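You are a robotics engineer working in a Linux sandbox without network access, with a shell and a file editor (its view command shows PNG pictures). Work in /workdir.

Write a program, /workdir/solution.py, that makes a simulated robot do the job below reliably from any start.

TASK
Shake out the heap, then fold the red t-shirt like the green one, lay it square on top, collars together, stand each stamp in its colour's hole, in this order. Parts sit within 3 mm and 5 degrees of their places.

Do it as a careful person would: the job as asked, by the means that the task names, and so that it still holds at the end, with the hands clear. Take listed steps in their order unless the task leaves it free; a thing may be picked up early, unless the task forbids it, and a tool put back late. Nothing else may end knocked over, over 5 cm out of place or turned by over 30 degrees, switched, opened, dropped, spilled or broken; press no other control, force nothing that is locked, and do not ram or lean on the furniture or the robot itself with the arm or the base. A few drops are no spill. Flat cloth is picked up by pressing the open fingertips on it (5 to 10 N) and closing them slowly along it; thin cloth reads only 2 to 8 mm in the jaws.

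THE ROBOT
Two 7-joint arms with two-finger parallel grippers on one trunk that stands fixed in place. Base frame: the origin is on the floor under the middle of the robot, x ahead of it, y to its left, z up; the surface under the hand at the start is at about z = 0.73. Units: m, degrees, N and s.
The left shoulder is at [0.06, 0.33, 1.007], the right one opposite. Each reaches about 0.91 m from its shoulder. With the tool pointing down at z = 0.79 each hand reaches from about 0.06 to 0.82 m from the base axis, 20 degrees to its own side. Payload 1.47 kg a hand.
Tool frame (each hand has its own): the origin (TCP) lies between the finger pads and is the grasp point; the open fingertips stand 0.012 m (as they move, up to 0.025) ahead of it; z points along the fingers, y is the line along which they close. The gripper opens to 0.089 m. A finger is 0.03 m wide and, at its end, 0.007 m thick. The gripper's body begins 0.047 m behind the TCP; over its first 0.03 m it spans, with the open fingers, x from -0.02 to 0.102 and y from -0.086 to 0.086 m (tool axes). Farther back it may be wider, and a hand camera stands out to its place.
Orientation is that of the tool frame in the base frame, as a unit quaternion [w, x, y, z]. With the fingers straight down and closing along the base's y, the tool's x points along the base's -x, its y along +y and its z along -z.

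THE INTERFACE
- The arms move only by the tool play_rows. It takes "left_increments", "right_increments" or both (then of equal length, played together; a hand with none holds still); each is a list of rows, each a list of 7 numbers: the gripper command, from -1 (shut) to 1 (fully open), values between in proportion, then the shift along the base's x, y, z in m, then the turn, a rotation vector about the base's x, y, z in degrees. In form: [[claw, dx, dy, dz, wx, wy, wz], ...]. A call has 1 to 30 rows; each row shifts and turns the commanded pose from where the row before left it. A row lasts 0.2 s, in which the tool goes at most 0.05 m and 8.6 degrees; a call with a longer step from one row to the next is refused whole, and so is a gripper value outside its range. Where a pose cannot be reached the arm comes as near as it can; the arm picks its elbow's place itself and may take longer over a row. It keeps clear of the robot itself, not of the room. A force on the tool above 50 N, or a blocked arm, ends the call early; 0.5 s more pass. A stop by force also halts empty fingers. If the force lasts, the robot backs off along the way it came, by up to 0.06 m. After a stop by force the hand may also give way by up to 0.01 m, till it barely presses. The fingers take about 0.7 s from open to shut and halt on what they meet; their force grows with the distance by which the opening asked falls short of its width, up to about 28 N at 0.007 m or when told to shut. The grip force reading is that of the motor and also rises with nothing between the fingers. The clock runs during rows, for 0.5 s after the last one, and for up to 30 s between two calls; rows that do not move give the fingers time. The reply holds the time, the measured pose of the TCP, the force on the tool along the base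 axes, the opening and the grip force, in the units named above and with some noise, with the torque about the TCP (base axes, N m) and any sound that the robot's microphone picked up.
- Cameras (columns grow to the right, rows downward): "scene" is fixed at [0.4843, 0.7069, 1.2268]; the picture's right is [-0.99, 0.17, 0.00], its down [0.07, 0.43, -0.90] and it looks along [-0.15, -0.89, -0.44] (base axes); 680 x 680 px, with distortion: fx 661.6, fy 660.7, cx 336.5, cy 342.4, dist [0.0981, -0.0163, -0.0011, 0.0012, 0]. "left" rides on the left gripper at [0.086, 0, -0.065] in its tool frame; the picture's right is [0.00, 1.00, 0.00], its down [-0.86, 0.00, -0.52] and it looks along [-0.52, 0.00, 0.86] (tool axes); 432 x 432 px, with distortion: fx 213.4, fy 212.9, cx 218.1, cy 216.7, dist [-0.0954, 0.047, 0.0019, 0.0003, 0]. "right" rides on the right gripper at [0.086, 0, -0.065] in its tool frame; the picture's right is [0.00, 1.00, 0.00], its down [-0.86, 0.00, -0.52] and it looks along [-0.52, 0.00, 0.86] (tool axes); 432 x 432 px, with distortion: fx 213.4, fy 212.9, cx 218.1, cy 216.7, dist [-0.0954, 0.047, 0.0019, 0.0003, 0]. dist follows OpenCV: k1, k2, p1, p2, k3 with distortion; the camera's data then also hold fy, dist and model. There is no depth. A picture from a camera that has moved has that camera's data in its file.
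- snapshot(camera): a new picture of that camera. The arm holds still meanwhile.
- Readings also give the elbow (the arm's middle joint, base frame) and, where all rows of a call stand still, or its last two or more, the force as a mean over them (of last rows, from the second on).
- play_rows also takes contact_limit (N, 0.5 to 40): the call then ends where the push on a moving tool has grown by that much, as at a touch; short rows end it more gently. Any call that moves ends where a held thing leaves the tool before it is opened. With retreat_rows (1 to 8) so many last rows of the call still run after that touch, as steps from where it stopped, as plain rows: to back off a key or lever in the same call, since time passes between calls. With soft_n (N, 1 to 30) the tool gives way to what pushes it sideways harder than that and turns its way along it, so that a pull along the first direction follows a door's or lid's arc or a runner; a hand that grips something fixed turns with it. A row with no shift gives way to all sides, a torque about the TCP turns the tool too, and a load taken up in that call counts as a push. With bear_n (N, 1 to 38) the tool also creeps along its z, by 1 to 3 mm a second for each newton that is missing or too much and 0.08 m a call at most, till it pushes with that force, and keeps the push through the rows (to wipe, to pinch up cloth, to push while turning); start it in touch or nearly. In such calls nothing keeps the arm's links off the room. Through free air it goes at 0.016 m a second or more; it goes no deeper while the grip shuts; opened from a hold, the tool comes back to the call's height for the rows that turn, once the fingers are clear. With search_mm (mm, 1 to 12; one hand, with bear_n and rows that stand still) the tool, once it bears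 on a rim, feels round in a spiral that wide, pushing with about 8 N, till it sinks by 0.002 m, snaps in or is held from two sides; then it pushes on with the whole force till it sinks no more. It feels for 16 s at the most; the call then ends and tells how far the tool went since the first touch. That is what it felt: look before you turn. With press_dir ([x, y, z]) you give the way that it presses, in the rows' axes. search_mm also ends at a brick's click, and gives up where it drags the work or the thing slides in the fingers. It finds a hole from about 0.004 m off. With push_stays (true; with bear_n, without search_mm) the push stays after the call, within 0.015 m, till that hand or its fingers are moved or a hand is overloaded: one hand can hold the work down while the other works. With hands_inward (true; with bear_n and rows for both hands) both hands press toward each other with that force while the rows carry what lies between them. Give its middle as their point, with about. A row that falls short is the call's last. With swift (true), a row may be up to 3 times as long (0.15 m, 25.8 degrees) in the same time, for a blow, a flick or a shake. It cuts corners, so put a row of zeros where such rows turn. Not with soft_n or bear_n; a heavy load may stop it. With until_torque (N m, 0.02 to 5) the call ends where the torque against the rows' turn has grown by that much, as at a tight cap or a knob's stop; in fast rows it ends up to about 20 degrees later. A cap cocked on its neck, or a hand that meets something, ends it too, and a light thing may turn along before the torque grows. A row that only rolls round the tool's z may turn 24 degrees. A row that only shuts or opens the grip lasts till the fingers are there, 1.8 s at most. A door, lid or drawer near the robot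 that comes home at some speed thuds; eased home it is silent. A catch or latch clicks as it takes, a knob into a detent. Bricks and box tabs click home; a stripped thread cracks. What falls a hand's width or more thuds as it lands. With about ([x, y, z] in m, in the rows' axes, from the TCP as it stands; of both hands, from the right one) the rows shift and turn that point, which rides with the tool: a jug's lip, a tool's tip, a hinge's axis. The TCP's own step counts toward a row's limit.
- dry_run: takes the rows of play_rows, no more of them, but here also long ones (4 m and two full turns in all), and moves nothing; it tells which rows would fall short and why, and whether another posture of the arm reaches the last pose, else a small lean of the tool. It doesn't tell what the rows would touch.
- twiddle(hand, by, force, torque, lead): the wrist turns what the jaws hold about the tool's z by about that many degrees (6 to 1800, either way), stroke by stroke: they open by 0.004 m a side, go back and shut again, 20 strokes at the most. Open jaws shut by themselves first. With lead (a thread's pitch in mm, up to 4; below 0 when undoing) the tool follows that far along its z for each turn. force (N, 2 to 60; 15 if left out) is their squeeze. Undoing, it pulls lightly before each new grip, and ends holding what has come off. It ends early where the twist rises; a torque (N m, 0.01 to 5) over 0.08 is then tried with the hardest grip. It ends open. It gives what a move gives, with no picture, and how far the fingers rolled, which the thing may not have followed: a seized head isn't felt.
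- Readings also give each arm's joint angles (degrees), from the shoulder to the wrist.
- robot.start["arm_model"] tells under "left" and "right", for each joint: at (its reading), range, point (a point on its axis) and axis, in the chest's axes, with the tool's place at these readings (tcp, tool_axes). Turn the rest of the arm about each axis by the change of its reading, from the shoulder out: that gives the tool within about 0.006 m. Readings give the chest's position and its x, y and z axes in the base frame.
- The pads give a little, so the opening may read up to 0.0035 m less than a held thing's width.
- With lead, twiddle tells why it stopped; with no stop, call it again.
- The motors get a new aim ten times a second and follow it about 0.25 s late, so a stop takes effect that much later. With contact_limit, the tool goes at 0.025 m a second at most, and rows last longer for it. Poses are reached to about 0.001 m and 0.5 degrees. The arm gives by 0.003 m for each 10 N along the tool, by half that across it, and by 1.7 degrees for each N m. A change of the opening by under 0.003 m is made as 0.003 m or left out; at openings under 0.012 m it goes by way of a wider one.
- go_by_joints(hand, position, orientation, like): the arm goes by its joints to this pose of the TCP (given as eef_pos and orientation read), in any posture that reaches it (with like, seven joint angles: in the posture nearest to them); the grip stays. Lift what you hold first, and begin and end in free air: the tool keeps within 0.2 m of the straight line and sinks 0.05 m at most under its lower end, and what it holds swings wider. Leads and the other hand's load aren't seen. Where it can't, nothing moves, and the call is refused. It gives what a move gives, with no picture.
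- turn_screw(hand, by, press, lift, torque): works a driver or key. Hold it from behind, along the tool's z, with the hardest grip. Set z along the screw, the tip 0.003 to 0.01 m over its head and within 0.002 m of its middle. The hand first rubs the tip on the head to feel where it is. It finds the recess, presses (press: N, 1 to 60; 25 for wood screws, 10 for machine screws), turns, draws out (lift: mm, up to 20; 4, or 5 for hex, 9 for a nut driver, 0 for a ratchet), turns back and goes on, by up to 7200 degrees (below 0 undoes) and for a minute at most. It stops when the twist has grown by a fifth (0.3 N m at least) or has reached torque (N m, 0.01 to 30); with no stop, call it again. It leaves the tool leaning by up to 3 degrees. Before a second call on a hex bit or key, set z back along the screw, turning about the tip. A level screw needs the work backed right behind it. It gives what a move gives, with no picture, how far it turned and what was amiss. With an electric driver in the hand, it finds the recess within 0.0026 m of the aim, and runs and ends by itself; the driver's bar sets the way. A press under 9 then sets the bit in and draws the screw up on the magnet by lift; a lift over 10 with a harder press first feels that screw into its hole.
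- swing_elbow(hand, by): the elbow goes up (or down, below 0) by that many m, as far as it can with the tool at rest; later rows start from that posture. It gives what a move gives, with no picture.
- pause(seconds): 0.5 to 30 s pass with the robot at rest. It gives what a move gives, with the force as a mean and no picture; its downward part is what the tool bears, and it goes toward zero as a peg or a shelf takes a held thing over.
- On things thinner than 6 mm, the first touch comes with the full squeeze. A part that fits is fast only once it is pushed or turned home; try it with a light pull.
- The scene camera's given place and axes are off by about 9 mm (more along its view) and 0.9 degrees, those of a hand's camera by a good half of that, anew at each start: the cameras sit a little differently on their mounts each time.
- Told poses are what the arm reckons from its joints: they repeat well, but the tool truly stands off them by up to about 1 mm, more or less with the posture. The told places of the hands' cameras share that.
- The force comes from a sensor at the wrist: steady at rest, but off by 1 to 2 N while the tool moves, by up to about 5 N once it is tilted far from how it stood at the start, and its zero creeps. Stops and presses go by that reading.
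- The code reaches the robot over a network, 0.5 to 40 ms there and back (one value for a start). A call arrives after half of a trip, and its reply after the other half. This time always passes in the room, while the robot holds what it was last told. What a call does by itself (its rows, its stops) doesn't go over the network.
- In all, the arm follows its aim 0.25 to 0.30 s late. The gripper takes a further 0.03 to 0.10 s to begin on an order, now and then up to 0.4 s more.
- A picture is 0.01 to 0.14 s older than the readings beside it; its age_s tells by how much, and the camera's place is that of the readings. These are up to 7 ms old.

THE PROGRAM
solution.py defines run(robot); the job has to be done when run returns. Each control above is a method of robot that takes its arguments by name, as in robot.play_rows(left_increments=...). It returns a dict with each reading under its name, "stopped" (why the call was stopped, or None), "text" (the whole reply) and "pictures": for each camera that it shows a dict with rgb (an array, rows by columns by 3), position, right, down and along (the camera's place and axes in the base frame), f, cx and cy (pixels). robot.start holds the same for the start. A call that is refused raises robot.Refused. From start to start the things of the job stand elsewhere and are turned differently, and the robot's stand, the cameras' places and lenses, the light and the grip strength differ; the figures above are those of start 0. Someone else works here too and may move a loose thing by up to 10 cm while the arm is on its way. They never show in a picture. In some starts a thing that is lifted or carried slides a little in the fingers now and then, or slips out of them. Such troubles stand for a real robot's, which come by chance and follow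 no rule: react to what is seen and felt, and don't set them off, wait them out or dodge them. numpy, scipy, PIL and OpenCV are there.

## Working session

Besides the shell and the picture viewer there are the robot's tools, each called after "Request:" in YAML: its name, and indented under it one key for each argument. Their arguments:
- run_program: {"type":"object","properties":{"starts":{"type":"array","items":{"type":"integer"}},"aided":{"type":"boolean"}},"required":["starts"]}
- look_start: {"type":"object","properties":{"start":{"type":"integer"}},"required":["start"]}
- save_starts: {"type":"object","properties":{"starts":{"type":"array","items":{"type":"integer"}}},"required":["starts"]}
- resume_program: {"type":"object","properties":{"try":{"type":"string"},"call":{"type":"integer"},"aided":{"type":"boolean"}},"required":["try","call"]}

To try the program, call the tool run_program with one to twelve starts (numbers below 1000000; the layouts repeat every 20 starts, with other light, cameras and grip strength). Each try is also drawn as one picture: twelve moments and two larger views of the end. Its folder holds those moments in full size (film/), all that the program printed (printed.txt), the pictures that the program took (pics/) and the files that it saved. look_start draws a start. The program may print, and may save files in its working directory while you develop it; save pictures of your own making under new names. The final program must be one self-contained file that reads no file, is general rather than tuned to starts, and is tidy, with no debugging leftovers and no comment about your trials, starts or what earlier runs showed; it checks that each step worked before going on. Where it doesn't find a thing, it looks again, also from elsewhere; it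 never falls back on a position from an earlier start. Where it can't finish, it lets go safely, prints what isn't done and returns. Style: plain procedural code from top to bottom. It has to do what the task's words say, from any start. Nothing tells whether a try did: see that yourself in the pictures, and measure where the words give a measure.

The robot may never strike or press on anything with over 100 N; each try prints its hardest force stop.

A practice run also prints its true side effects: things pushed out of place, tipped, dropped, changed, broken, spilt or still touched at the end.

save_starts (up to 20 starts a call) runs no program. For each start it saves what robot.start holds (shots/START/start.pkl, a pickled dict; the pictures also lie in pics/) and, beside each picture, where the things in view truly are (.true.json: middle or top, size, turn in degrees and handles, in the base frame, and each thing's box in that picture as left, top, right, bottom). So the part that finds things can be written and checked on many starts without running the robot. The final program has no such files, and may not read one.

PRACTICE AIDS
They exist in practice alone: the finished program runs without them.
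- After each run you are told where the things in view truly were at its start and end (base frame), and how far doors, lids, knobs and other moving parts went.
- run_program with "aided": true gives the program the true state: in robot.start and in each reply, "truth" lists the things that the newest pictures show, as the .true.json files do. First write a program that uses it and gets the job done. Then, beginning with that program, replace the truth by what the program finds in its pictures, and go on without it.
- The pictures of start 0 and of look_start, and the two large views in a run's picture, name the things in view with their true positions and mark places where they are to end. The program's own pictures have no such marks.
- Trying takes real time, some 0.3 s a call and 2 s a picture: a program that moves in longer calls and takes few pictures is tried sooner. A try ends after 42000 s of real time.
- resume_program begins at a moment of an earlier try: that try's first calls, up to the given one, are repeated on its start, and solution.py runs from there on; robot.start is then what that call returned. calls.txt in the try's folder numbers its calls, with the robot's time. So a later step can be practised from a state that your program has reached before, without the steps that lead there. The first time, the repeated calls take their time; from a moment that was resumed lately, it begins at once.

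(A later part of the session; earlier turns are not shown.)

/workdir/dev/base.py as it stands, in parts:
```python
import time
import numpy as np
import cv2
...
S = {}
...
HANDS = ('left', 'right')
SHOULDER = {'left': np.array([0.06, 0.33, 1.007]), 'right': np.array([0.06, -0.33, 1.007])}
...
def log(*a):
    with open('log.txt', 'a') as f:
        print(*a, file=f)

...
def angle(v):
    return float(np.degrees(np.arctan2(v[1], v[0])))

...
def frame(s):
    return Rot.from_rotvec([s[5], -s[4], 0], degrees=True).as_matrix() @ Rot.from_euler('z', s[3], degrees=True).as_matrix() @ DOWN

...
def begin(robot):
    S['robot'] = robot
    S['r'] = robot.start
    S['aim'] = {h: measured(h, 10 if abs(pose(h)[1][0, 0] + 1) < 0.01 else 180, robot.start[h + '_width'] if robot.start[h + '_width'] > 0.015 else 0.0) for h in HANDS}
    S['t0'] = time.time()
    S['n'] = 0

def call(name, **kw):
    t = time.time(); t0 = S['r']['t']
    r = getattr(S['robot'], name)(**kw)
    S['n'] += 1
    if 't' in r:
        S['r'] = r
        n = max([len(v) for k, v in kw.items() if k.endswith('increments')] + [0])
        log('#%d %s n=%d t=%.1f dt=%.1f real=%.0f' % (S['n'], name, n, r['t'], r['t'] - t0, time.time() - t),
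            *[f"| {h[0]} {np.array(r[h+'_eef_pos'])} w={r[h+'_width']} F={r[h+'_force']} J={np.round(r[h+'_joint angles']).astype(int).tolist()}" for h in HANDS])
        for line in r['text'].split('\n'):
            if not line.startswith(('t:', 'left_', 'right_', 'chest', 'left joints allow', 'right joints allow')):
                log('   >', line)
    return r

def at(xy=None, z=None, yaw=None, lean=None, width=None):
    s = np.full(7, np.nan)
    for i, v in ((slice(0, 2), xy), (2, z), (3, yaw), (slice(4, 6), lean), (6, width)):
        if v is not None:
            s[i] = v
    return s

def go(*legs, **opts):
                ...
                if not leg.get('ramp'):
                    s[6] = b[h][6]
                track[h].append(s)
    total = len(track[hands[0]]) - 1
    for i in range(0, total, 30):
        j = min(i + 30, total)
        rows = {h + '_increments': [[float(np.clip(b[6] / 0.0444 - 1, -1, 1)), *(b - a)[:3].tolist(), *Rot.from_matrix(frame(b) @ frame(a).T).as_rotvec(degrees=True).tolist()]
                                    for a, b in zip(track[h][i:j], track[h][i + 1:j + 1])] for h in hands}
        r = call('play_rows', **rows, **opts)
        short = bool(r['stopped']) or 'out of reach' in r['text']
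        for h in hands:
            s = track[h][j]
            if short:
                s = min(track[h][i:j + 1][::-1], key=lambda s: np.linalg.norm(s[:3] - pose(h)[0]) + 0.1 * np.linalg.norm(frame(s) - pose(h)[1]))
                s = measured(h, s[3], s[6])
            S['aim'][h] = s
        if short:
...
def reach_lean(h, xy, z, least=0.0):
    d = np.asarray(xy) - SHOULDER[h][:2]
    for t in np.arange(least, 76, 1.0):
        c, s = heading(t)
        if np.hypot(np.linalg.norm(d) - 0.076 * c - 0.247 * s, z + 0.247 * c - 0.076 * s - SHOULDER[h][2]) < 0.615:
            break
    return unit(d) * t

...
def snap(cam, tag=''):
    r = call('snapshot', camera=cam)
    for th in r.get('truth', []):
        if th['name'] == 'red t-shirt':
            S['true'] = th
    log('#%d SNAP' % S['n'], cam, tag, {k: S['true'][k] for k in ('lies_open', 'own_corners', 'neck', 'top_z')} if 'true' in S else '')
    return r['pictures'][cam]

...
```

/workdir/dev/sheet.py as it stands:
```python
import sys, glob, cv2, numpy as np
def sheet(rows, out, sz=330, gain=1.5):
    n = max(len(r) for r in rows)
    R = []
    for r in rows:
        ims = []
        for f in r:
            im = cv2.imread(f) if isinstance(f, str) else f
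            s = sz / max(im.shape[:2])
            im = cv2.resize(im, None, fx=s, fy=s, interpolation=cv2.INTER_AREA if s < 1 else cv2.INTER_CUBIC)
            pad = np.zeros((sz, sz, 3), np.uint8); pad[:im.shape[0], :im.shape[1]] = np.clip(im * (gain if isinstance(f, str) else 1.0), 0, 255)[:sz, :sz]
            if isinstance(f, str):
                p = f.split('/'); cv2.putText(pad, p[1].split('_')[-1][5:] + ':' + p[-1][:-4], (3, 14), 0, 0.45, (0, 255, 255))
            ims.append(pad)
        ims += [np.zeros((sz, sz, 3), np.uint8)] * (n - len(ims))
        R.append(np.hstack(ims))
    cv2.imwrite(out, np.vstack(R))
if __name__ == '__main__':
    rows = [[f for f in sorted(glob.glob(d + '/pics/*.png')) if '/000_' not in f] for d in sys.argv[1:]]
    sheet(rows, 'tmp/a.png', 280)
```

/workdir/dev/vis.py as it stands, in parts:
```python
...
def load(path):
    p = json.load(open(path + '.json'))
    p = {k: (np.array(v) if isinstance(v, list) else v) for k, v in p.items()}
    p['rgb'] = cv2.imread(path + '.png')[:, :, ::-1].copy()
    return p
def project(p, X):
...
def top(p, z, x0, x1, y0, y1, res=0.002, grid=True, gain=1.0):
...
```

```bash
cd /workdir; cat > dev/show.py <<'EOF'
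"""Contact sheet of tagged pictures: hand pictures as top views, with true corners."""
import sys, re, ast, glob, os
sys.path.insert(0, '/workdir/dev')
from vis import *
from sheet import sheet
def snaps(d):
    files = [f[:-4] for f in sorted(glob.glob(d + '/pics/*.png')) if '/000_' not in f]
    out = []
    for line in open(d + '/log.txt'):
        m = re.match(r'#(\d+) SNAP (\w+) ([^{]*)(\{.*\})?', line)
        if m: out.append(dict(n=int(m[1]), cam=m[2], tag=m[3].strip(), true=ast.literal_eval(m[4]) if m[4] else None))
    for s, f in zip(out, files): s['file'] = f
    return [s for s in out if 'file' in s]
def draw(s, d, box=(0.15, 0.85, -0.15, 0.55), res=0.002, z=0.734):
    p = load(s['file'])
    g = 110 / np.median(p['rgb'][:200].mean(-1))
    if s['cam'] == 'scene' or s['tag'].startswith(('hang', 'raw')):
        im = np.clip(p['rgb'][:, :, ::-1] * g, 0, 255).astype(np.uint8).copy()
        px = lambda q: tuple(int(v) for v in project(p, np.array(q)))
    else:
        im = top(p, z, *box, res, grid=False, gain=g)
        px = lambda q: (int((box[3] - q[1]) / res), int((box[1] - q[0]) / res))
    k = im.shape[0] / 350
    if s['true']:
        for q, n in zip(s['true']['own_corners'] + [s['true']['neck']], 'H H U U N'.split()):
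            cv2.circle(im, px(q), int(3 * k), dict(H=(255, 255, 0), U=(0, 255, 0), N=(255, 0, 0))[n], -1)
    cv2.putText(im, '%s #%d %s' % (d.split('start')[-1], s['n'], s['tag']), (3, int(16 * k)), 0, 0.55 * k, (0, 255, 255), int(round(k)))
    return im
if __name__ == '__main__':
    pat, sz = sys.argv[1], int(sys.argv[2])
    per = int(os.environ.get('PER', 1))
    rows = [[draw(s, d) for s in snaps(d) if re.search(pat, s['cam'] + ' ' + s['tag'])] for d in sys.argv[3:]]
    rows = [sum(rows[i:i + per], []) for i in range(0, len(rows), per)]
    sheet(rows, 'tmp/a.png', sz)
EOF
PER=2 python3 dev/show.py 'rope|laid' 200 runs/005_start{0,1,2,4,5,6,11,13,15,16,17}; grep -h -E "STRETCH" runs/005_start{0,1,2,4,6,11,13,16,17}/log.txt | cut -c1-70
```

```text
STRETCH 0.45510124148369446 [0.1, -2.7, -0.5] [0.2, 2.2, 0.1]
STRETCH 0.28121996728539744 [-0.9, -2.5, -0.3] [0.9, 2.0, -0.2]
STRETCH 0.24743205127872986 [-0.2, -1.4, -0.5] [0.2, 1.9, -0.6]
STRETCH 0.4676096769742902 [0.1, -2.5, -0.3] [0.1, 2.6, -0.4]
STRETCH 0.23490129842127305 [0.0, -2.6, -0.3] [0.5, 2.8, -0.4]
STRETCH 0.4650044085812521 [-0.2, -1.8, -0.2] [0.1, 2.1, -0.2]
STRETCH 0.4858016879344904 [-0.2, -2.6, -0.5] [0.1, 2.9, -0.3]
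STRETCH 0.3434599976707623 [-0.1, -9.0, -0.5] [-0.2, 9.4, -0.6]
STRETCH 0.27635185904929244 [-0.1, -2.7, -0.6] [0.0, 3.0, -0.2]
STRETCH 0.47830038678637926 [0.1, -2.5, -0.7] [0.1, 2.7, -0.2]
STRETCH 0.5182007140095428 [0.1, -0.3, -0.7] [0.0, 0.5, 0.2]
STRETCH 0.5206005570492601 [0.0, -0.2, -0.1] [-0.1, 0.4, 0.0]
STRETCH 0.4514045414038277 [-0.1, -2.0, -0.6] [-0.1, 2.3, -0.1]
STRETCH 0.3354663321407977 [-0.2, -6.3, 0.4] [-0.6, 7.0, -0.3]
STRETCH 0.3049016070800546 [-0.2, -2.3, 0.2] [-0.6, 2.8, -0.3]
STRETCH 0.4738027543187144 [0.0, -2.7, 0.2] [0.3, 2.4, -1.1]
STRETCH 0.2527143248808821 [-0.1, -2.0, 0.2] [0.0, 2.0, -1.3]
STRETCH 0.5207042730763788 [0.0, -2.5, -0.5] [0.2, 2.1, -1.1]
STRETCH 0.47400283754424927 [0.3, -2.3, -0.1] [-0.5, 2.0, -0.9]
STRETCH 0.46280838367514476 [0.7, -2.9, 0.3] [-0.1, 2.4, -1.1]
STRETCH 0.32210013970813484 [0.3, -2.7, 0.0] [-0.3, 2.3, -1.2]
STRETCH 0.4499029006352371 [0.2, -2.0, -0.1] [-0.2, 1.9, -0.2]
STRETCH 0.23730425617759154 [0.2, -2.3, -0.1] [-0.4, 2.1, -0.2]
STRETCH 0.37720013255565005 [0.3, -2.6, -0.1] [-0.3, 2.6, 0.2]
STRETCH 0.4481018857358223 [-0.3, -2.2, -0.1] [-0.1, 2.5, -0.3]
STRETCH 0.3693003520171623 [-0.3, -2.6, -0.1] [-0.4, 2.8, -0.3]
STRETCH 0.37844880763453326 [0.1, -3.3, -0.5] [0.5, 3.3, 0.4]
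```

View /workdir/tmp/a.png

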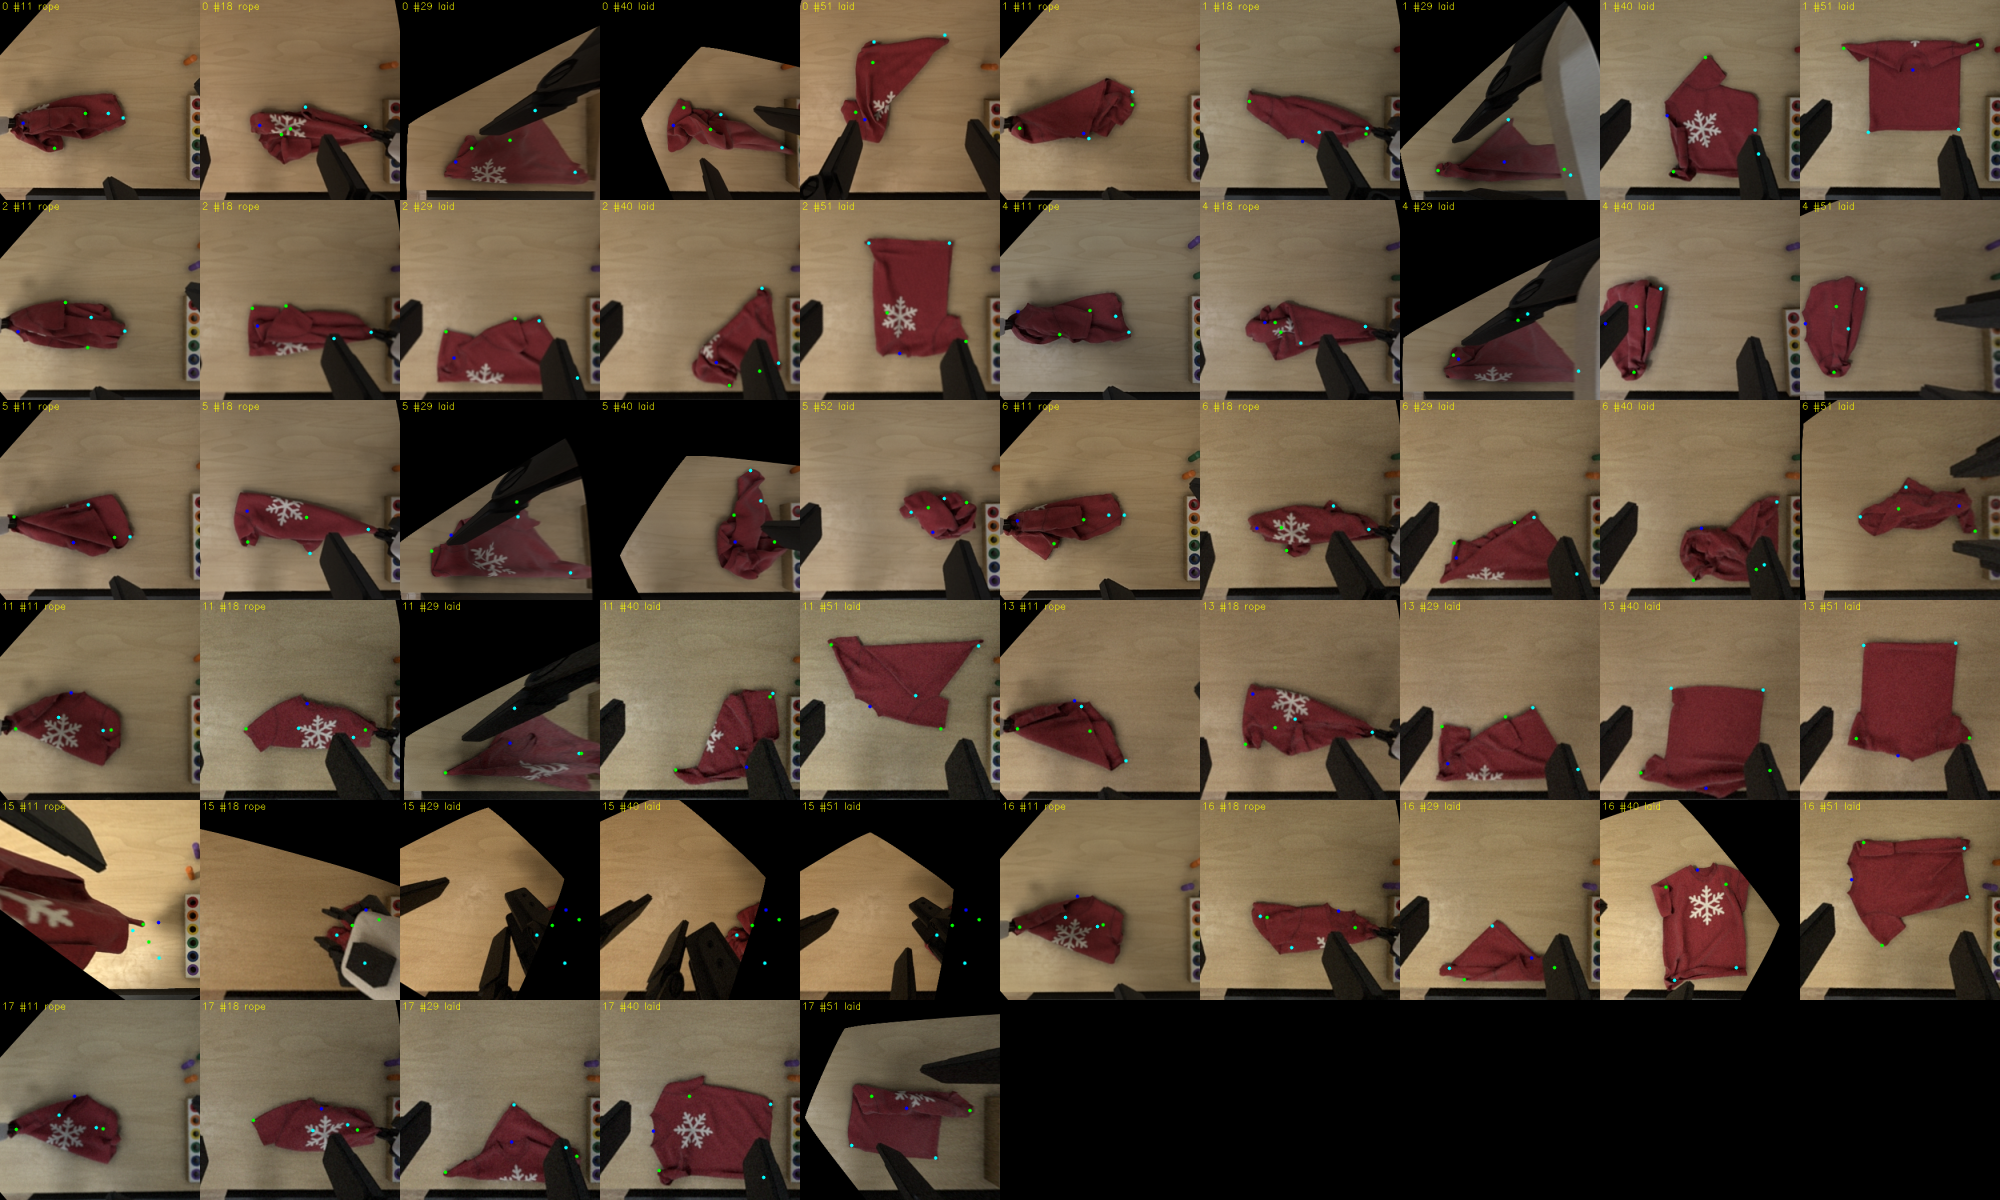

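```bash
cd /workdir; for k in 0 1 2 4 5 6 11 13 15 16 17; do echo "== $k"; grep -B1 -E "^   > .*(reach|stopped|leant)" runs/005_start$k/log.txt | grep -v "^--" | sed -E 's/F=\[[^]]*\] //g; s/real=[0-9]+//; s/out of reach, approached as far as the arm can//; s/\(1 is at the shoulder\)//; s/play_rows //' | cut -c1-215 | head -6; done
```

```text
== 0
#3 swing_elbow n=0 t=5.0 dt=0.8  | l [0.4205 0.2802 1.1201] w=0.0888 J=[-7, -22, 12, 113, 4, 89, 23] | r [ 0.4198 -0.1805  1.1196] w=0.0888 J=[-29, -23, 40, 108, 15, 90, -12]
   > left hand : row 1
#4 swing_elbow n=0 t=6.0 dt=1.0  | l [0.4205 0.2803 1.1201] w=0.0888 J=[-7, -22, 12, 113, 4, 89, 23] | r [ 0.4197 -0.1804  1.1194] w=0.0888 J=[-20, -20, 34, 108, 11, 89, -8]
   > right hand : row 1
#15 n=7 t=33.9 dt=1.1  | l [0.4202 0.4993 1.0996] w=0.0604 J=[-27, -23, 0, 120, 5, 74, -19] | r [0.4186 0.1185 1.3203] w=0.0036 J=[40, 32, 45, 20, -33, 108, 8]
   > right hand : row 1 (row 1: the arm is stretched; short by 0.01 m and 0.0 degrees)
== 1
#3 swing_elbow n=0 t=6.6 dt=0.9  | l [0.4201 0.2798 1.1201] w=0.0888 J=[-7, -22, 11, 113, 4, 88, 24] | r [ 0.4204 -0.1799  1.12  ] w=0.0888 J=[-28, -23, 39, 108, 14, 90, -11]
   > left hand : row 1
#4 swing_elbow n=0 t=7.6 dt=1.0  | l [0.4201 0.2799 1.1201] w=0.0888 J=[-7, -22, 11, 113, 4, 88, 24] | r [ 0.4204 -0.18    1.1198] w=0.0888 J=[-15, -20, 30, 108, 10, 88, -7]
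   > right hand : row 1
#15 n=7 t=34.8 dt=1.1  | l [0.4198 0.5001 1.0991] w=0.0599 J=[-26, -23, -2, 120, 4, 74, -18] | r [0.4195 0.1198 1.3183] w=0.0028 J=[40, 31, 40, 22, -29, 107, 7]
   > right hand : row 1 (row 1: the arm is stretched; short by 0.011 m and 0.0 degrees)
== 2
#3 swing_elbow n=0 t=5.0 dt=0.9  | l [0.4203 0.2796 1.1202] w=0.0887 J=[-8, -22, 12, 113, 5, 89, 23] | r [ 0.4199 -0.1805  1.12  ] w=0.0887 J=[-21, -21, 34, 108, 11, 89, -8]
   > left hand : row 1
#4 swing_elbow n=0 t=6.1 dt=1.1  | l [0.4204 0.2795 1.1202] w=0.0887 J=[-8, -22, 12, 113, 5, 89, 23] | r [ 0.4202 -0.1801  1.1192] w=0.0887 J=[-3, -18, 21, 109, 6, 88, -3]
   > right hand : row 1
#15 n=7 t=42.0 dt=1.1  | l [0.4199 0.5008 1.0994] w=0.0595 J=[-27, -23, -1, 120, 4, 74, -18] | r [0.4196 0.119  1.3187] w=0.006 J=[41, 29, 33, 24, -22, 105, 6]
   > right hand : row 1 (row 1: the arm is stretched; short by 0.012 m and 0.0 degrees)
== 4
#3 swing_elbow n=0 t=5.0 dt=0.8  | l [0.4203 0.28   1.1202] w=0.0888 J=[-11, -22, 15, 113, 6, 89, 22] | r [ 0.4199 -0.1803  1.1196] w=0.0888 J=[-21, -21, 34, 108, 11, 89, -8]
   > left hand : row 1
#4 swing_elbow n=0 t=6.2 dt=1.2  | l [0.4203 0.28   1.1202] w=0.0888 J=[-11, -22, 15, 113, 6, 89, 22] | r [ 0.4198 -0.1801  1.1196] w=0.0888 J=[-3, -18, 21, 108, 6, 88, -3]
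   > right hand : row 1
#15 n=7 t=36.8 dt=1.2  | l [0.4195 0.5001 1.1007] w=0.0596 J=[-31, -23, 3, 120, 6, 74, -20] | r [0.4192 0.1194 1.3186] w=0.0032 J=[41, 29, 32, 24, -22, 105, 6]
   > right hand : row 1 (row 1: the arm is stretched; short by 0.01 m and 0.0 degrees)
== 5
#3 swing_elbow n=0 t=5.2 dt=0.9  | l [0.4199 0.2795 1.1201] w=0.0887 J=[-9, -22, 13, 112, 4, 89, 23] | r [ 0.4197 -0.1798  1.1198] w=0.0887 J=[-21, -21, 34, 108, 12, 89, -8]
   > left hand : row 1
#4 swing_elbow n=0 t=6.3 dt=1.1  | l [0.42   0.2795 1.1201] w=0.0887 J=[-9, -22, 13, 112, 4, 89, 23] | r [ 0.42   -0.1803  1.12  ] w=0.0887 J=[-4, -18, 22, 108, 7, 88, -4]
   > right hand : row 1
#15 n=7 t=49.1 dt=1.2  | l [0.4203 0.501  1.0997] w=0.0595 J=[-20, -22, -6, 120, 2, 74, -17] | r [0.4197 0.1192 1.3182] w=0.0031 J=[39, 29, 37, 26, -25, 105, 7]
   > right hand : row 1 (row 1: the arm is stretched; short by 0.012 m and 0.0 degrees)
== 6
#3 swing_elbow n=0 t=5.2 dt=0.9  | l [0.4204 0.2799 1.1202] w=0.0889 J=[-9, -22, 13, 113, 5, 89, 23] | r [ 0.4198 -0.1796  1.12  ] w=0.0889 J=[-18, -20, 32, 108, 10, 89, -7]
   > left hand : row 1
#4 swing_elbow n=0 t=6.3 dt=1.1  | l [0.4203 0.2799 1.1201] w=0.0889 J=[-9, -22, 13, 113, 5, 89, 23] | r [ 0.4203 -0.1798  1.1201] w=0.0889 J=[2, -17, 17, 108, 5, 88, -2]
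   > right hand : row 1
#15 n=7 t=32.3 dt=1.2  | l [0.419  0.5008 1.0991] w=0.0603 J=[-34, -23, 5, 120, 7, 74, -21] | r [0.4198 0.1197 1.3193] w=0.0036 J=[43, 30, 29, 21, -20, 106, 5]
   > right hand : row 1 (row 1: the arm is stretched; short by 0.011 m and 0.0 degrees)
== 11
#3 swing_elbow n=0 t=6.7 dt=0.9  | l [0.4202 0.2799 1.1203] w=0.0888 J=[-3, -21, 8, 113, 3, 89, 25] | r [ 0.4197 -0.1795  1.1197] w=0.0888 J=[-21, -21, 34, 108, 11, 89, -8]
   > left hand : row 1
#4 swing_elbow n=0 t=7.8 dt=1.1  | l [0.4202 0.2798 1.1202] w=0.0888 J=[-3, -21, 8, 113, 3, 89, 25] | r [ 0.4197 -0.1799  1.1198] w=0.0888 J=[-3, -18, 21, 108, 6, 88, -3]
   > right hand : row 1
#15 n=7 t=42.0 dt=1.2  | l [0.4194 0.5002 1.0995] w=0.0605 J=[-22, -23, -5, 120, 3, 73, -17] | r [0.4196 0.12   1.3181] w=0.0036 J=[41, 30, 36, 24, -25, 106, 7]
   > right hand : row 1 (row 1: the arm is stretched; short by 0.012 m and 0.0 degrees)
== 13
#3 swing_elbow n=0 t=7.2 dt=0.8  | l [0.4203 0.2794 1.1197] w=0.0887 J=[-6, -22, 10, 113, 4, 89, 24] | r [ 0.4192 -0.1801  1.1204] w=0.0887 J=[-16, -20, 31, 108, 10, 89, -7]
   > left hand : row 1
#4 swing_elbow n=0 t=8.6 dt=1.4  | l [0.4203 0.2794 1.1196] w=0.0887 J=[-6, -22, 10, 113, 4, 89, 24] | r [ 0.4194 -0.1802  1.1202] w=0.0887 J=[18, -16, 4, 108, 1, 88, 2]
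   > right hand : row 1
#15 n=7 t=35.1 dt=1.1  | l [0.4201 0.5015 1.0998] w=0.0605 J=[-26, -23, -2, 120, 4, 74, -19] | r [0.4202 0.12   1.3186] w=0.0032 J=[45, 29, 20, 24, -14, 104, 4]
   > right hand : row 1 (row 1: the arm is stretched; short by 0.012 m and 0.0 degrees)
== 15
#2 n=10 t=3.5 dt=1.3  | l [0.4208 0.2787 1.1188] w=0.0889 J=[33, -23, -19, 113, -7, 89, -139] | r [ 0.4204 -0.1828  1.1219] w=0.0889 J=[54, -19, -26, 108, -8, 89, -176]
   > the right forearm leant on something, up to 57 N
   > stops so far: 1
   > stopped in row 2 (right hand): the arm was blocked (forearm on something outside); the commanded pose is now the measured one
#3 swing_elbow n=0 t=4.3 dt=0.8  | l [0.4207 0.2786 1.1188] w=0.0889 J=[33, -23, -19, 113, -7, 89, -139] | r [ 0.4207 -0.1831  1.1221] w=0.0889 J=[54, -19, -26, 108, -8, 89, -176]
   > left hand : row 1
== 16
#3 swing_elbow n=0 t=6.6 dt=0.8  | l [0.4202 0.28   1.1196] w=0.0887 J=[-11, -22, 15, 113, 6, 89, 22] | r [ 0.42   -0.1793  1.1203] w=0.0887 J=[-18, -20, 33, 108, 11, 89, -7]
   > left hand : row 1
#4 swing_elbow n=0 t=7.8 dt=1.2  | l [0.4203 0.28   1.1196] w=0.0887 J=[-11, -22, 15, 113, 6, 89, 22] | r [ 0.4201 -0.1794  1.1202] w=0.0887 J=[3, -17, 16, 108, 5, 88, -2]
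   > right hand : row 1
#15 n=7 t=37.3 dt=1.1  | l [0.4189 0.5004 1.1011] w=0.0592 J=[-20, -23, -6, 120, 2, 74, -16] | r [0.4183 0.1189 1.3187] w=0.0037 J=[44, 31, 28, 20, -21, 107, 5]
   > right hand : row 1 (row 1: the arm is stretched; short by 0.01 m and 0.0 degrees)
== 17
#3 swing_elbow n=0 t=5.4 dt=0.9  | l [0.4204 0.2798 1.1197] w=0.0888 J=[-22, -23, 22, 113, 9, 89, 19] | r [ 0.4201 -0.1803  1.1204] w=0.0888 J=[-22, -20, 35, 108, 12, 90, -9]
   > left hand : row 1
#4 swing_elbow n=0 t=6.5 dt=1.1  | l [0.4204 0.2798 1.1197] w=0.0888 J=[-22, -23, 22, 113, 9, 89, 19] | r [ 0.4199 -0.1802  1.1202] w=0.0888 J=[-4, -17, 21, 108, 6, 89, -4]
   > right hand : row 1
#15 n=7 t=45.0 dt=1.0  | l [0.4195 0.5007 1.1004] w=0.0604 J=[-54, -24, 20, 120, 14, 76, -27] | r [0.4196 0.1196 1.3194] w=0.0043 J=[40, 29, 35, 24, -24, 105, 7]
   > right hand : row 1 (row 1: the arm is stretched; short by 0.011 m and 0.0 degrees)
```

```bash
cd /workdir; sed -E 's/F=\[[^]]*\] //g; s/play_rows //' runs/005_start13/log.txt | grep -v -E "snapshot|SNAP" | cut -c1-190 | head -36
```

```text
layout 13 1798769396.0076299
#1 n=8 t=3.0 dt=3.0 real=2 | l [0.4209 0.2788 1.1205] w=0.0887 J=[26, -22, -14, 112, -5, 89, -167] | r [ 0.42   -0.1817  1.1202] w=0.0887 J=[-59, -40, 54, 106, 31, 98, 172]
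#2 n=10 t=6.4 dt=3.4 real=2 | l [0.4203 0.2795 1.1195] w=0.0887 J=[-6, -22, 10, 113, 4, 89, 24] | r [ 0.4192 -0.18    1.1204] w=0.0887 J=[-16, -20, 31, 108, 10, 89, -7]
#3 swing_elbow n=0 t=7.2 dt=0.8 real=1 | l [0.4203 0.2794 1.1197] w=0.0887 J=[-6, -22, 10, 113, 4, 89, 24] | r [ 0.4192 -0.1801  1.1204] w=0.0887 J=[-16, -20, 31, 108, 10, 89, -7]
   > left hand out of reach, approached as far as the arm can: row 1
#4 swing_elbow n=0 t=8.6 dt=1.4 real=1 | l [0.4203 0.2794 1.1196] w=0.0887 J=[-6, -22, 10, 113, 4, 89, 24] | r [ 0.4194 -0.1802  1.1202] w=0.0887 J=[18, -16, 4, 108, 1, 88, 2]
   > right hand out of reach, approached as far as the arm can: row 1
#5 n=18 t=12.7 dt=4.1 real=58 | l [ 0.5528 -0.0908  0.7592] w=0.004 J=[26, 51, 20, 79, -20, 53, 91] | r [ 0.4192 -0.1801  1.1204] w=0.0887 J=[17, -16, 4, 108, 1, 88, 2]
#6 n=1 t=13.6 dt=0.9 real=32 | l [ 0.5524 -0.09    0.7938] w=0.004 J=[26, 48, 21, 79, -19, 56, 91] | r [ 0.4192 -0.1801  1.1204] w=0.0887 J=[17, -16, 4, 108, 1, 88, 2]
#7 n=13 t=17.0 dt=3.4 real=103 | l [0.4202 0.2005 1.2701] w=0.004 J=[-1, -5, 18, 70, 2, 114, 18] | r [ 0.4209 -0.2004  1.1003] w=0.0887 J=[20, -20, -5, 116, 8, 82, -36]
#8 n=7 t=21.0 dt=4.0 real=98 | l [0.4198 0.2016 1.2194] w=0.004 J=[-9, -13, 23, 87, 5, 105, 15] | r [ 0.4207 -0.2003  1.1003] w=0.0887 J=[20, -20, -5, 116, 8, 82, -36]
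#10 n=17 t=25.8 dt=4.8 real=142 | l [0.4209 0.4999 0.7753] w=0.004 J=[-23, 8, -2, 144, 1, 28, -26] | r [0.4503 0.0999 1.12  ] w=0.0887 J=[30, 1, 18, 100, 0, 54, 0]
tip [0.286 0.118] length 0.4048209480745775
#12 n=15 t=30.1 dt=4.3 real=116 | l [0.4199 0.5017 0.7742] w=0.0605 J=[-23, 9, -2, 144, 1, 28, -26] | r [0.2898 0.1293 0.7578] w=0.0032 J=[42, 29, 21, 118, -17, 35, 4]
#13 n=1 t=30.9 dt=0.8 real=24 | l [0.42   0.5017 0.7742] w=0.0605 J=[-23, 9, -2, 144, 1, 28, -26] | r [0.2894 0.1287 0.794 ] w=0.0032 J=[41, 24, 23, 118, -14, 40, 2]
#14 n=12 t=34.0 dt=3.1 real=78 | l [0.42   0.5015 1.1003] w=0.0605 J=[-26, -23, -2, 120, 4, 74, -19] | r [0.4212 0.12   1.2707] w=0.0032 J=[33, 12, 23, 61, -6, 84, 4]
#15 n=7 t=35.1 dt=1.1 real=22 | l [0.4201 0.5015 1.0998] w=0.0605 J=[-26, -23, -2, 120, 4, 74, -19] | r [0.4202 0.12   1.3186] w=0.0032 J=[45, 29, 20, 24, -14, 104, 4]
   > right hand out of reach, approached as far as the arm can: row 1 (row 1: the arm is stretched; short by 0.012 m and 0.0 degrees)
#17 n=18 t=39.5 dt=4.4 real=94 | l [0.5003 0.331  1.12  ] w=0.0887 J=[-17, -28, 13, 126, 10, 56, -8] | r [ 0.3995 -0.0398  0.7898] w=0.0032 J=[10, 12, 28, 141, 19, 20, -31]
tip [0.532 0.382] length 0.4421628659215973
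#19 n=20 t=44.0 dt=4.5 real=119 | l [0.5271 0.3694 0.7589] w=0.0079 J=[-26, 22, 20, 129, -15, 31, 96] | r [ 0.3993 -0.0402  0.7902] w=0.0032 J=[10, 12, 28, 141, 19, 20, -31]
#20 n=1 t=45.4 dt=1.4 real=44 | l [0.5255 0.369  0.7937] w=0.0043 J=[-27, 17, 22, 129, -11, 36, 94] | r [ 0.3993 -0.0402  0.7902] w=0.0032 J=[10, 12, 28, 141, 19, 20, -31]
#21 n=10 t=48.1 dt=2.7 real=87 | l [0.4699 0.3841 1.2296] w=0.004 J=[-29, -4, 20, 77, 1, 107, 98] | r [ 0.4694 -0.0445  1.2306] w=0.0032 J=[11, 11, 30, 61, -6, 104, -28]
#23 n=5 t=50.0 dt=1.9 real=56 | l [0.4708 0.4068 1.2297] w=0.004 J=[-30, -3, 18, 76, 1, 107, 96] | r [ 0.4695 -0.0672  1.2307] w=0.0032 J=[8, 8, 29, 66, -4, 103, -32]
   > stopped in row 4 (right hand): the force on the tool changed by as much as was asked; the commanded pose now lies on the row's line, as far along as the tool got
STRETCH 0.47400283754424927 [0.3, -2.3, -0.1] [-0.5, 2.0, -0.9]
#24 n=7 t=54.5 dt=4.5 real=134 | l [0.4698 0.4052 1.2887] w=0.004 J=[-26, 7, 19, 52, -3, 121, 99] | r [ 0.4699 -0.065   1.2866] w=0.0032 J=[38, 26, -14, 25, 9, 124, -37]
   > right hand out of reach, approached as far as the arm can: row 5 (row 5: the arm is stretched; short by 0.003 m and 0.0 degrees)
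#27 n=20 t=59.9 dt=5.4 real=168 | l [0.2488 0.4042 0.769 ] w=0.004 J=[-4, -30, -30, 181, -31, 29, 103] | r [ 0.2487 -0.0659  0.767 ] w=0.0032 J=[53, -1, 2, 159, 0, 22, -13]
#28 n=19 t=64.6 dt=4.7 real=44 | l [0.5493 0.1998 1.1313] w=0.0887 J=[56, -17, -35, 113, -14, 57, 10] | r [ 0.4184 -0.2005  1.0493] w=0.04 J=[43, -24, -24, 126, 0, 73, -30]
PAIR (2, 3) [0.0014 0.1047 0.01   0.0028] [array([0.43 , 0.182]), array([0.404, 0.402])]
#30 n=23 t=70.4 dt=5.8 real=77 | l [0.3913 0.3889 0.7584] w=0.0036 J=[27, 3, -36, 156, 6, 21, 82] | r [0.411  0.1797 0.7591] w=0.0059 J=[60, 44, -5, 90, 5, 47, -44]
#31 n=1 t=71.9 dt=1.5 real=55 | l [0.3913 0.3889 0.7952] w=0.0036 J=[26, -6, -38, 156, -7, 30, 92] | r [0.4108 0.177  0.7917] w=0.0059 J=[60, 40, -5, 90, 4, 50, -44]
#32 n=12 t=76.2 dt=4.3 real=146 | l [0.4687 0.3505 1.2306] w=0.0036 J=[28, -5, -28, 78, -2, 107, 91] | r [ 0.4685 -0.0091  1.2287] w=0.004 J=[47, 11, -12, 61, 3, 100, -55]
#34 n=9 t=79.3 dt=3.1 real=86 | l [0.4694 0.4018 1.2309] w=0.0036 J=[25, -4, -32, 76, -2, 107, 83] | r [ 0.4684 -0.061   1.2283] w=0.004 J=[45, 4, -13, 71, 2, 98, -59]
   > stopped in row 7 (left hand): the force on the tool changed by as much as was asked; the commanded pose now lies on the row's line, as far along as the tool got
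```

```bash
cd /workdir; cat > dev/events.py <<'EOF'
import sys, re
for d in sys.argv[1:]:
    last = ''; n = 0
    for line in open(d + '/log.txt'):
        if line.startswith('#'): last = line
        elif line.startswith('   >') and re.search('reach|stopped|leant', line) and 'swing' not in last and not re.search('as much as was asked|stretched', line):
            n += 1
            if n > 3: continue
            m = re.findall(r'\| (\w) \[([^]]*)\].*?J=(\[[^]]*\])', last)
            print(d.split('start')[-1], last.split()[0], re.sub(r'out of reach, approached as far as the arm can|\(1 is at the shoulder\)|; the commanded.*', '', line[5:].strip())[:110], *['%s %s %s' % (h, [round(float(v), 2) for v in p.split()], j.replace(' ', '')) for h, p, j in m if ('left' in line) == (h == 'l')])
EOF
python3 dev/events.py runs/005_start{0,1,2,4,5,6,11,16,17}
```

```text
0 #28 the right forearm leant on something, up to 34 N r [0.26, -0.05, 0.86] [-84,21,137,152,-20,44,16]
0 #28 stopped in row 6 (right hand): the arm was blocked (forearm on something outside) r [0.26, -0.05, 0.86] [-84,21,137,152,-20,44,16]
0 #32 the right forearm leant on something, up to 17 N r [0.25, -0.06, 0.86] [-80,24,134,153,-24,46,16]
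1 #28 the right forearm leant on something, up to 29 N r [0.25, -0.06, 0.82] [-64,24,116,156,-35,40,16]
1 #28 stopped in row 4 (right hand): the arm was blocked (forearm on something outside) r [0.25, -0.06, 0.82] [-64,24,116,156,-35,40,16]
2 #38 left hand : row 20 (row 20: joint 4 at its end ; short by 0.019 m and 0.0 degrees) l [0.27, 0.34, 0.77] [-10,-29,13,181,12,28,-100]
4 #28 the right forearm leant on something, up to 41 N r [0.25, -0.07, 0.83] [-68,25,120,155,-33,43,28]
4 #28 stopped in row 5 (right hand): the arm was blocked (forearm on something outside) r [0.25, -0.07, 0.83] [-68,25,120,155,-33,43,28]
4 #30 the right forearm leant on something, up to 7 N r [0.34, 0.19, 0.76] [23,51,48,97,-47,53,-17]
5 #28 the right forearm leant on something, up to 41 N r [0.25, -0.08, 0.81] [-72,20,122,158,-30,37,21]
5 #28 stopped in row 4 (right hand): the arm was blocked (forearm on something outside) r [0.25, -0.08, 0.81] [-72,20,122,158,-30,37,21]
5 #39 the right forearm leant on something, up to 50 N r [0.3, -0.02, 0.91] [-71,24,124,140,-23,53,-6]
6 #46 right hand : row 3 (row 3: joint 4 at its end ; short by 0.072 m and 0.0 degrees) r [0.47, 0.02, 1.26] [42,45,9,-4,-10,126,-50]
6 #49 right hand : row 1 (row 1: joint 4 at its end ; short by 0.044 m and 2.0 degrees) r [0.47, 0.02, 1.26] [42,45,9,-4,-10,127,-50]
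6 #50 right hand : row 2 (row 2: joint 4 at its end ; short by 0.044 m and 0.0 degrees) r [0.47, 0.02, 1.26] [42,45,9,-4,-10,126,-49]
11 #28 the right forearm leant on something, up to 29 N r [0.25, -0.06, 0.82] [-65,26,116,155,-35,43,32]
11 #28 stopped in row 4 (right hand): the arm was blocked (forearm on something outside) r [0.25, -0.06, 0.82] [-65,26,116,155,-35,43,32]
11 #30 the right forearm leant on something, up to 24 N r [0.37, 0.2, 0.76] [20,58,53,89,-51,60,-37]
16 #39 the right forearm leant on something, up to 53 N r [0.34, -0.09, 0.96] [55,-21,-15,140,-1,58,-27]
16 #39 stopped in row 11 (right hand): the arm was blocked (forearm on something outside) r [0.34, -0.09, 0.96] [55,-21,-15,140,-1,58,-27]
16 #50 the right forearm leant on something, up to 85 N r [0.43, -0.19, 1.04] [34,-19,-16,125,3,70,-35]
17 #43 right hand : row 17 (row 17: joint 7 at its end ; short by 0.025 m and 5.0 degrees) r [0.43, 0.01, 1.19] [6,68,140,67,-90,140,-175]
17 #45 right hand : row 3 (row 3: joint 7 at its end ; short by 0.01 m and 0.0 degrees) r [0.43, -0.01, 1.19] [4,70,143,70,-90,141,-175]
17 #46 right hand : row 1 (row 1: joint 7 at its end ; short by 0.105 m and 0.0 degrees) r [0.43, -0.01, 1.19] [4,70,143,70,-90,141,-175]
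```

```bash
cd /workdir; python3 -c "
import sys; sys.path.insert(0,'dev')
from show import *
L=[(13,51),(1,51),(1,40),(16,51),(17,40),(2,51)]
ims=[]
for k,n in L:
    d=f'runs/005_start{k}'
    s=[s for s in snaps(d) if s['n']==n][0]
    im=draw(s,d,box=(0.22,0.82,-0.12,0.48),res=0.001)
    for x in np.arange(0.3,0.82,0.1):
        for y in np.arange(-0.1,0.48,0.1): cv2.drawMarker(im,(int(round((0.48-y)*1000)),int(round((0.82-x)*1000))),(255,255,255),cv2.MARKER_CROSS,7)
    ims.append(im)
sheet([ims[:3],ims[3:]],'tmp/a.png',600)
"
```

```text
(no output)
```

View /workdir/tmp/a.png

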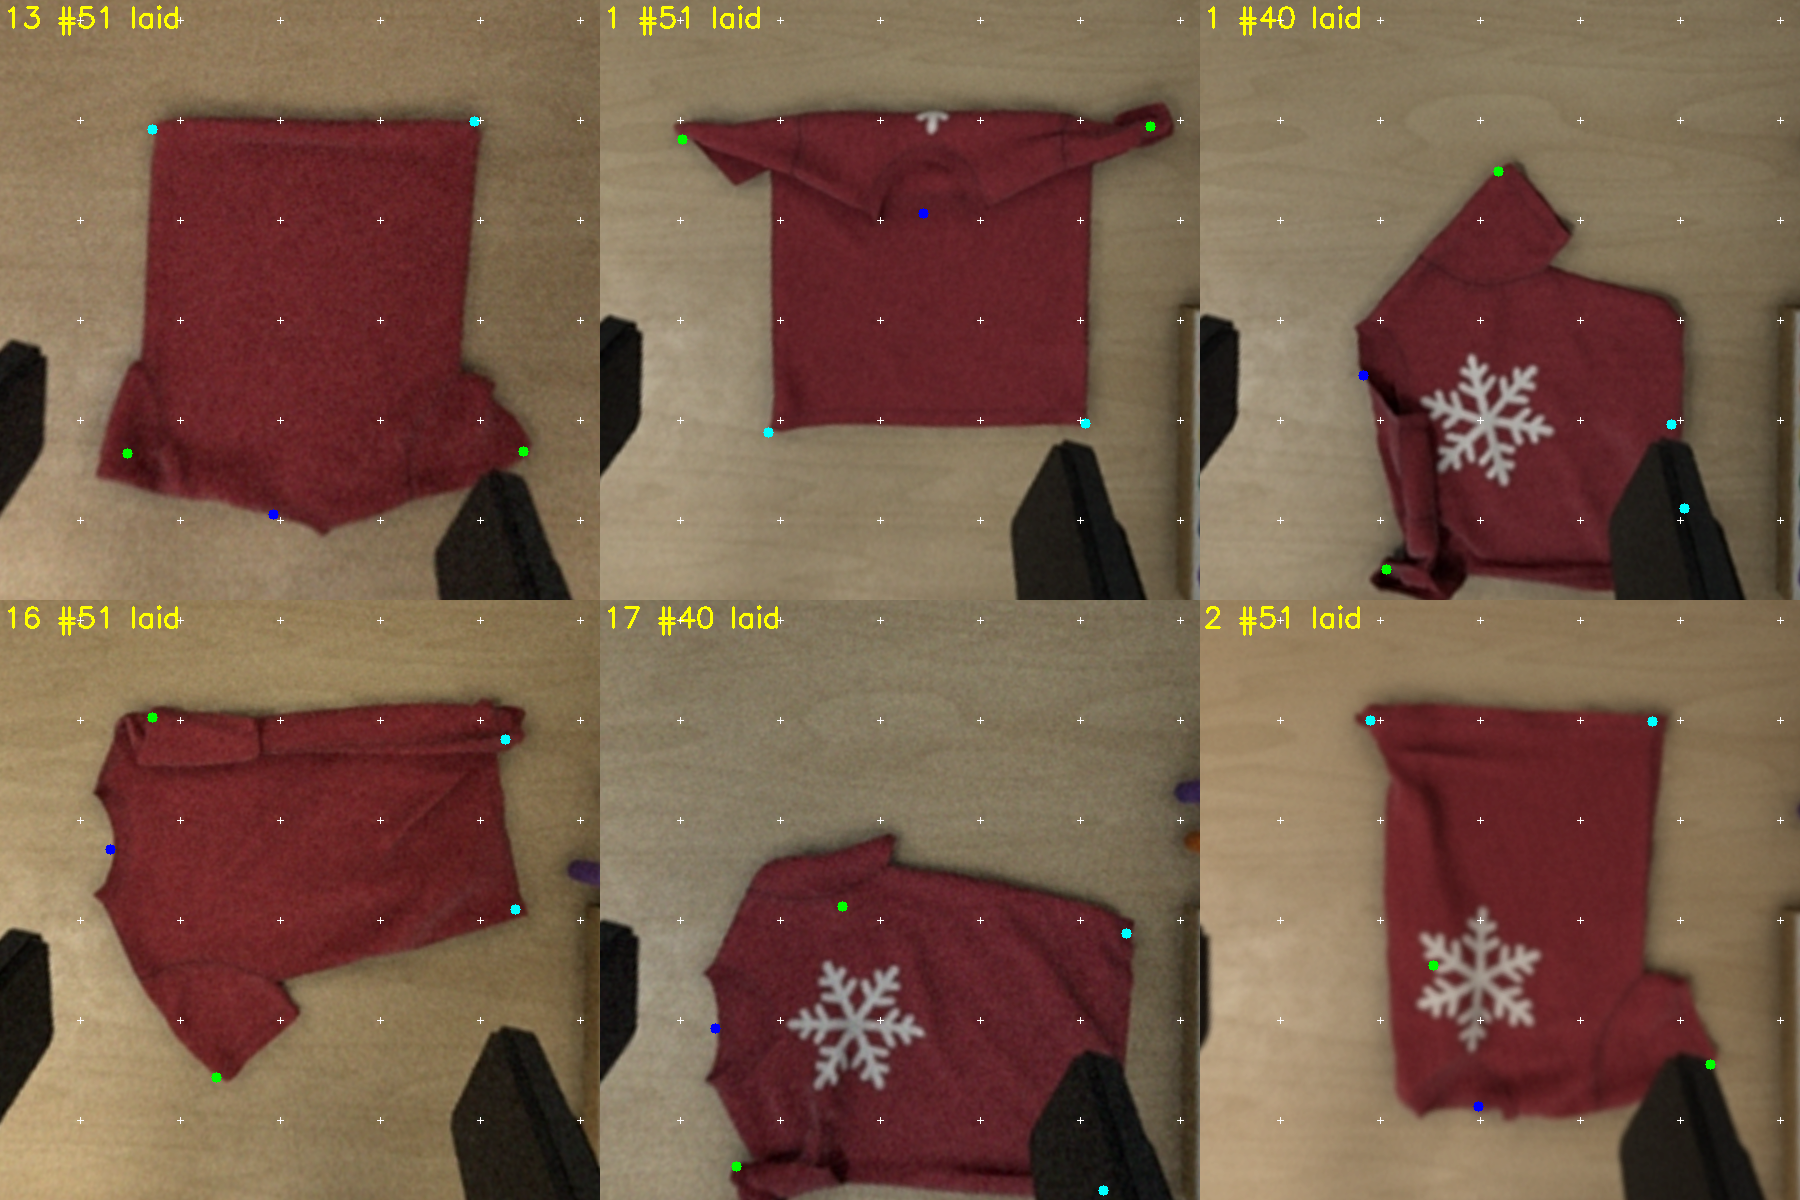

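```bash
cd /workdir
python3 - <<'EOF'
import re
s=open('/workdir/dev/base.py').read()
s=s.replace("import time\n","import time, pickle\n").replace("""    S['n'] += 1
""","""    S['n'] += 1
    with open('calls.pkl', 'ab') as f:
        pickle.dump((name, kw, {k: v for k, v in r.items() if k != 'pictures'}), f)
""")
open('/workdir/dev/base.py','w').write(s)
EOF
cat > dev/e4.py <<'EOF'

def quat(R):
    x, y, z, w = Rot.from_matrix(R).as_quat()
    return [float(w), float(x), float(y), float(z)]

def run(robot):
    begin(robot)
    pickle.dump({k: v for k, v in robot.start.items() if k != 'pictures'}, open('start.pkl', 'wb'))
    rng = np.random.default_rng(int(robot.start['pictures']['scene']['rgb'].sum()) % 100000)
    go(dict(left=at([0.42, 0.3], 1.12), right=at([0.45, -0.15], 1.12)))
    for rep in range(5):
        for h, xy, like in (('left', [0.45, 0.35], [0, -10, 0, 100, 0, 80, 0]), ('right', [0.48, -0.1], [[30, 0, 0, 100, 0, 80, 0], [-60, -25, 70, 100, 25, 90, 0], [100, 20, -70, 100, 25, 90, 0]][rep % 3])):
            s = at(xy, 1.1, angle(np.array(xy) - SHOULDER[h][:2]) + 180, [0, 0], 0.0888)
            call('go_by_joints', hand=h, position=s[:3].tolist(), orientation=quat(frame(s)), like=like)
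            S['aim'][h] = s
        for leg in range(8):
            goal = {}
            for h in HANDS:
                xy = np.array([rng.uniform(0.28, 0.68), rng.uniform(0.28, 0.5) if h == 'left' else rng.uniform(-0.25, 0.02)])
                z = rng.uniform(0.9, 1.25)
                goal[h] = at(xy, z, angle(xy - SHOULDER[h][:2]) + 180 + rng.uniform(-100, 100), reach_lean(h, xy, z) + rng.normal(0, 8, 2))
            go(goal)
    r = robot.dry_run(right_increments=[[1, 0.05, 0, 0, 0, 0, 0]] * 2)
    log(r)
    r = robot.dry_run(right_increments=[[1, 0.5, 0, 0, 0, 0, 0]] * 2)
    log(r)
EOF
cat dev/base.py dev/e4.py > solution.py
```

```text
(no output)
```

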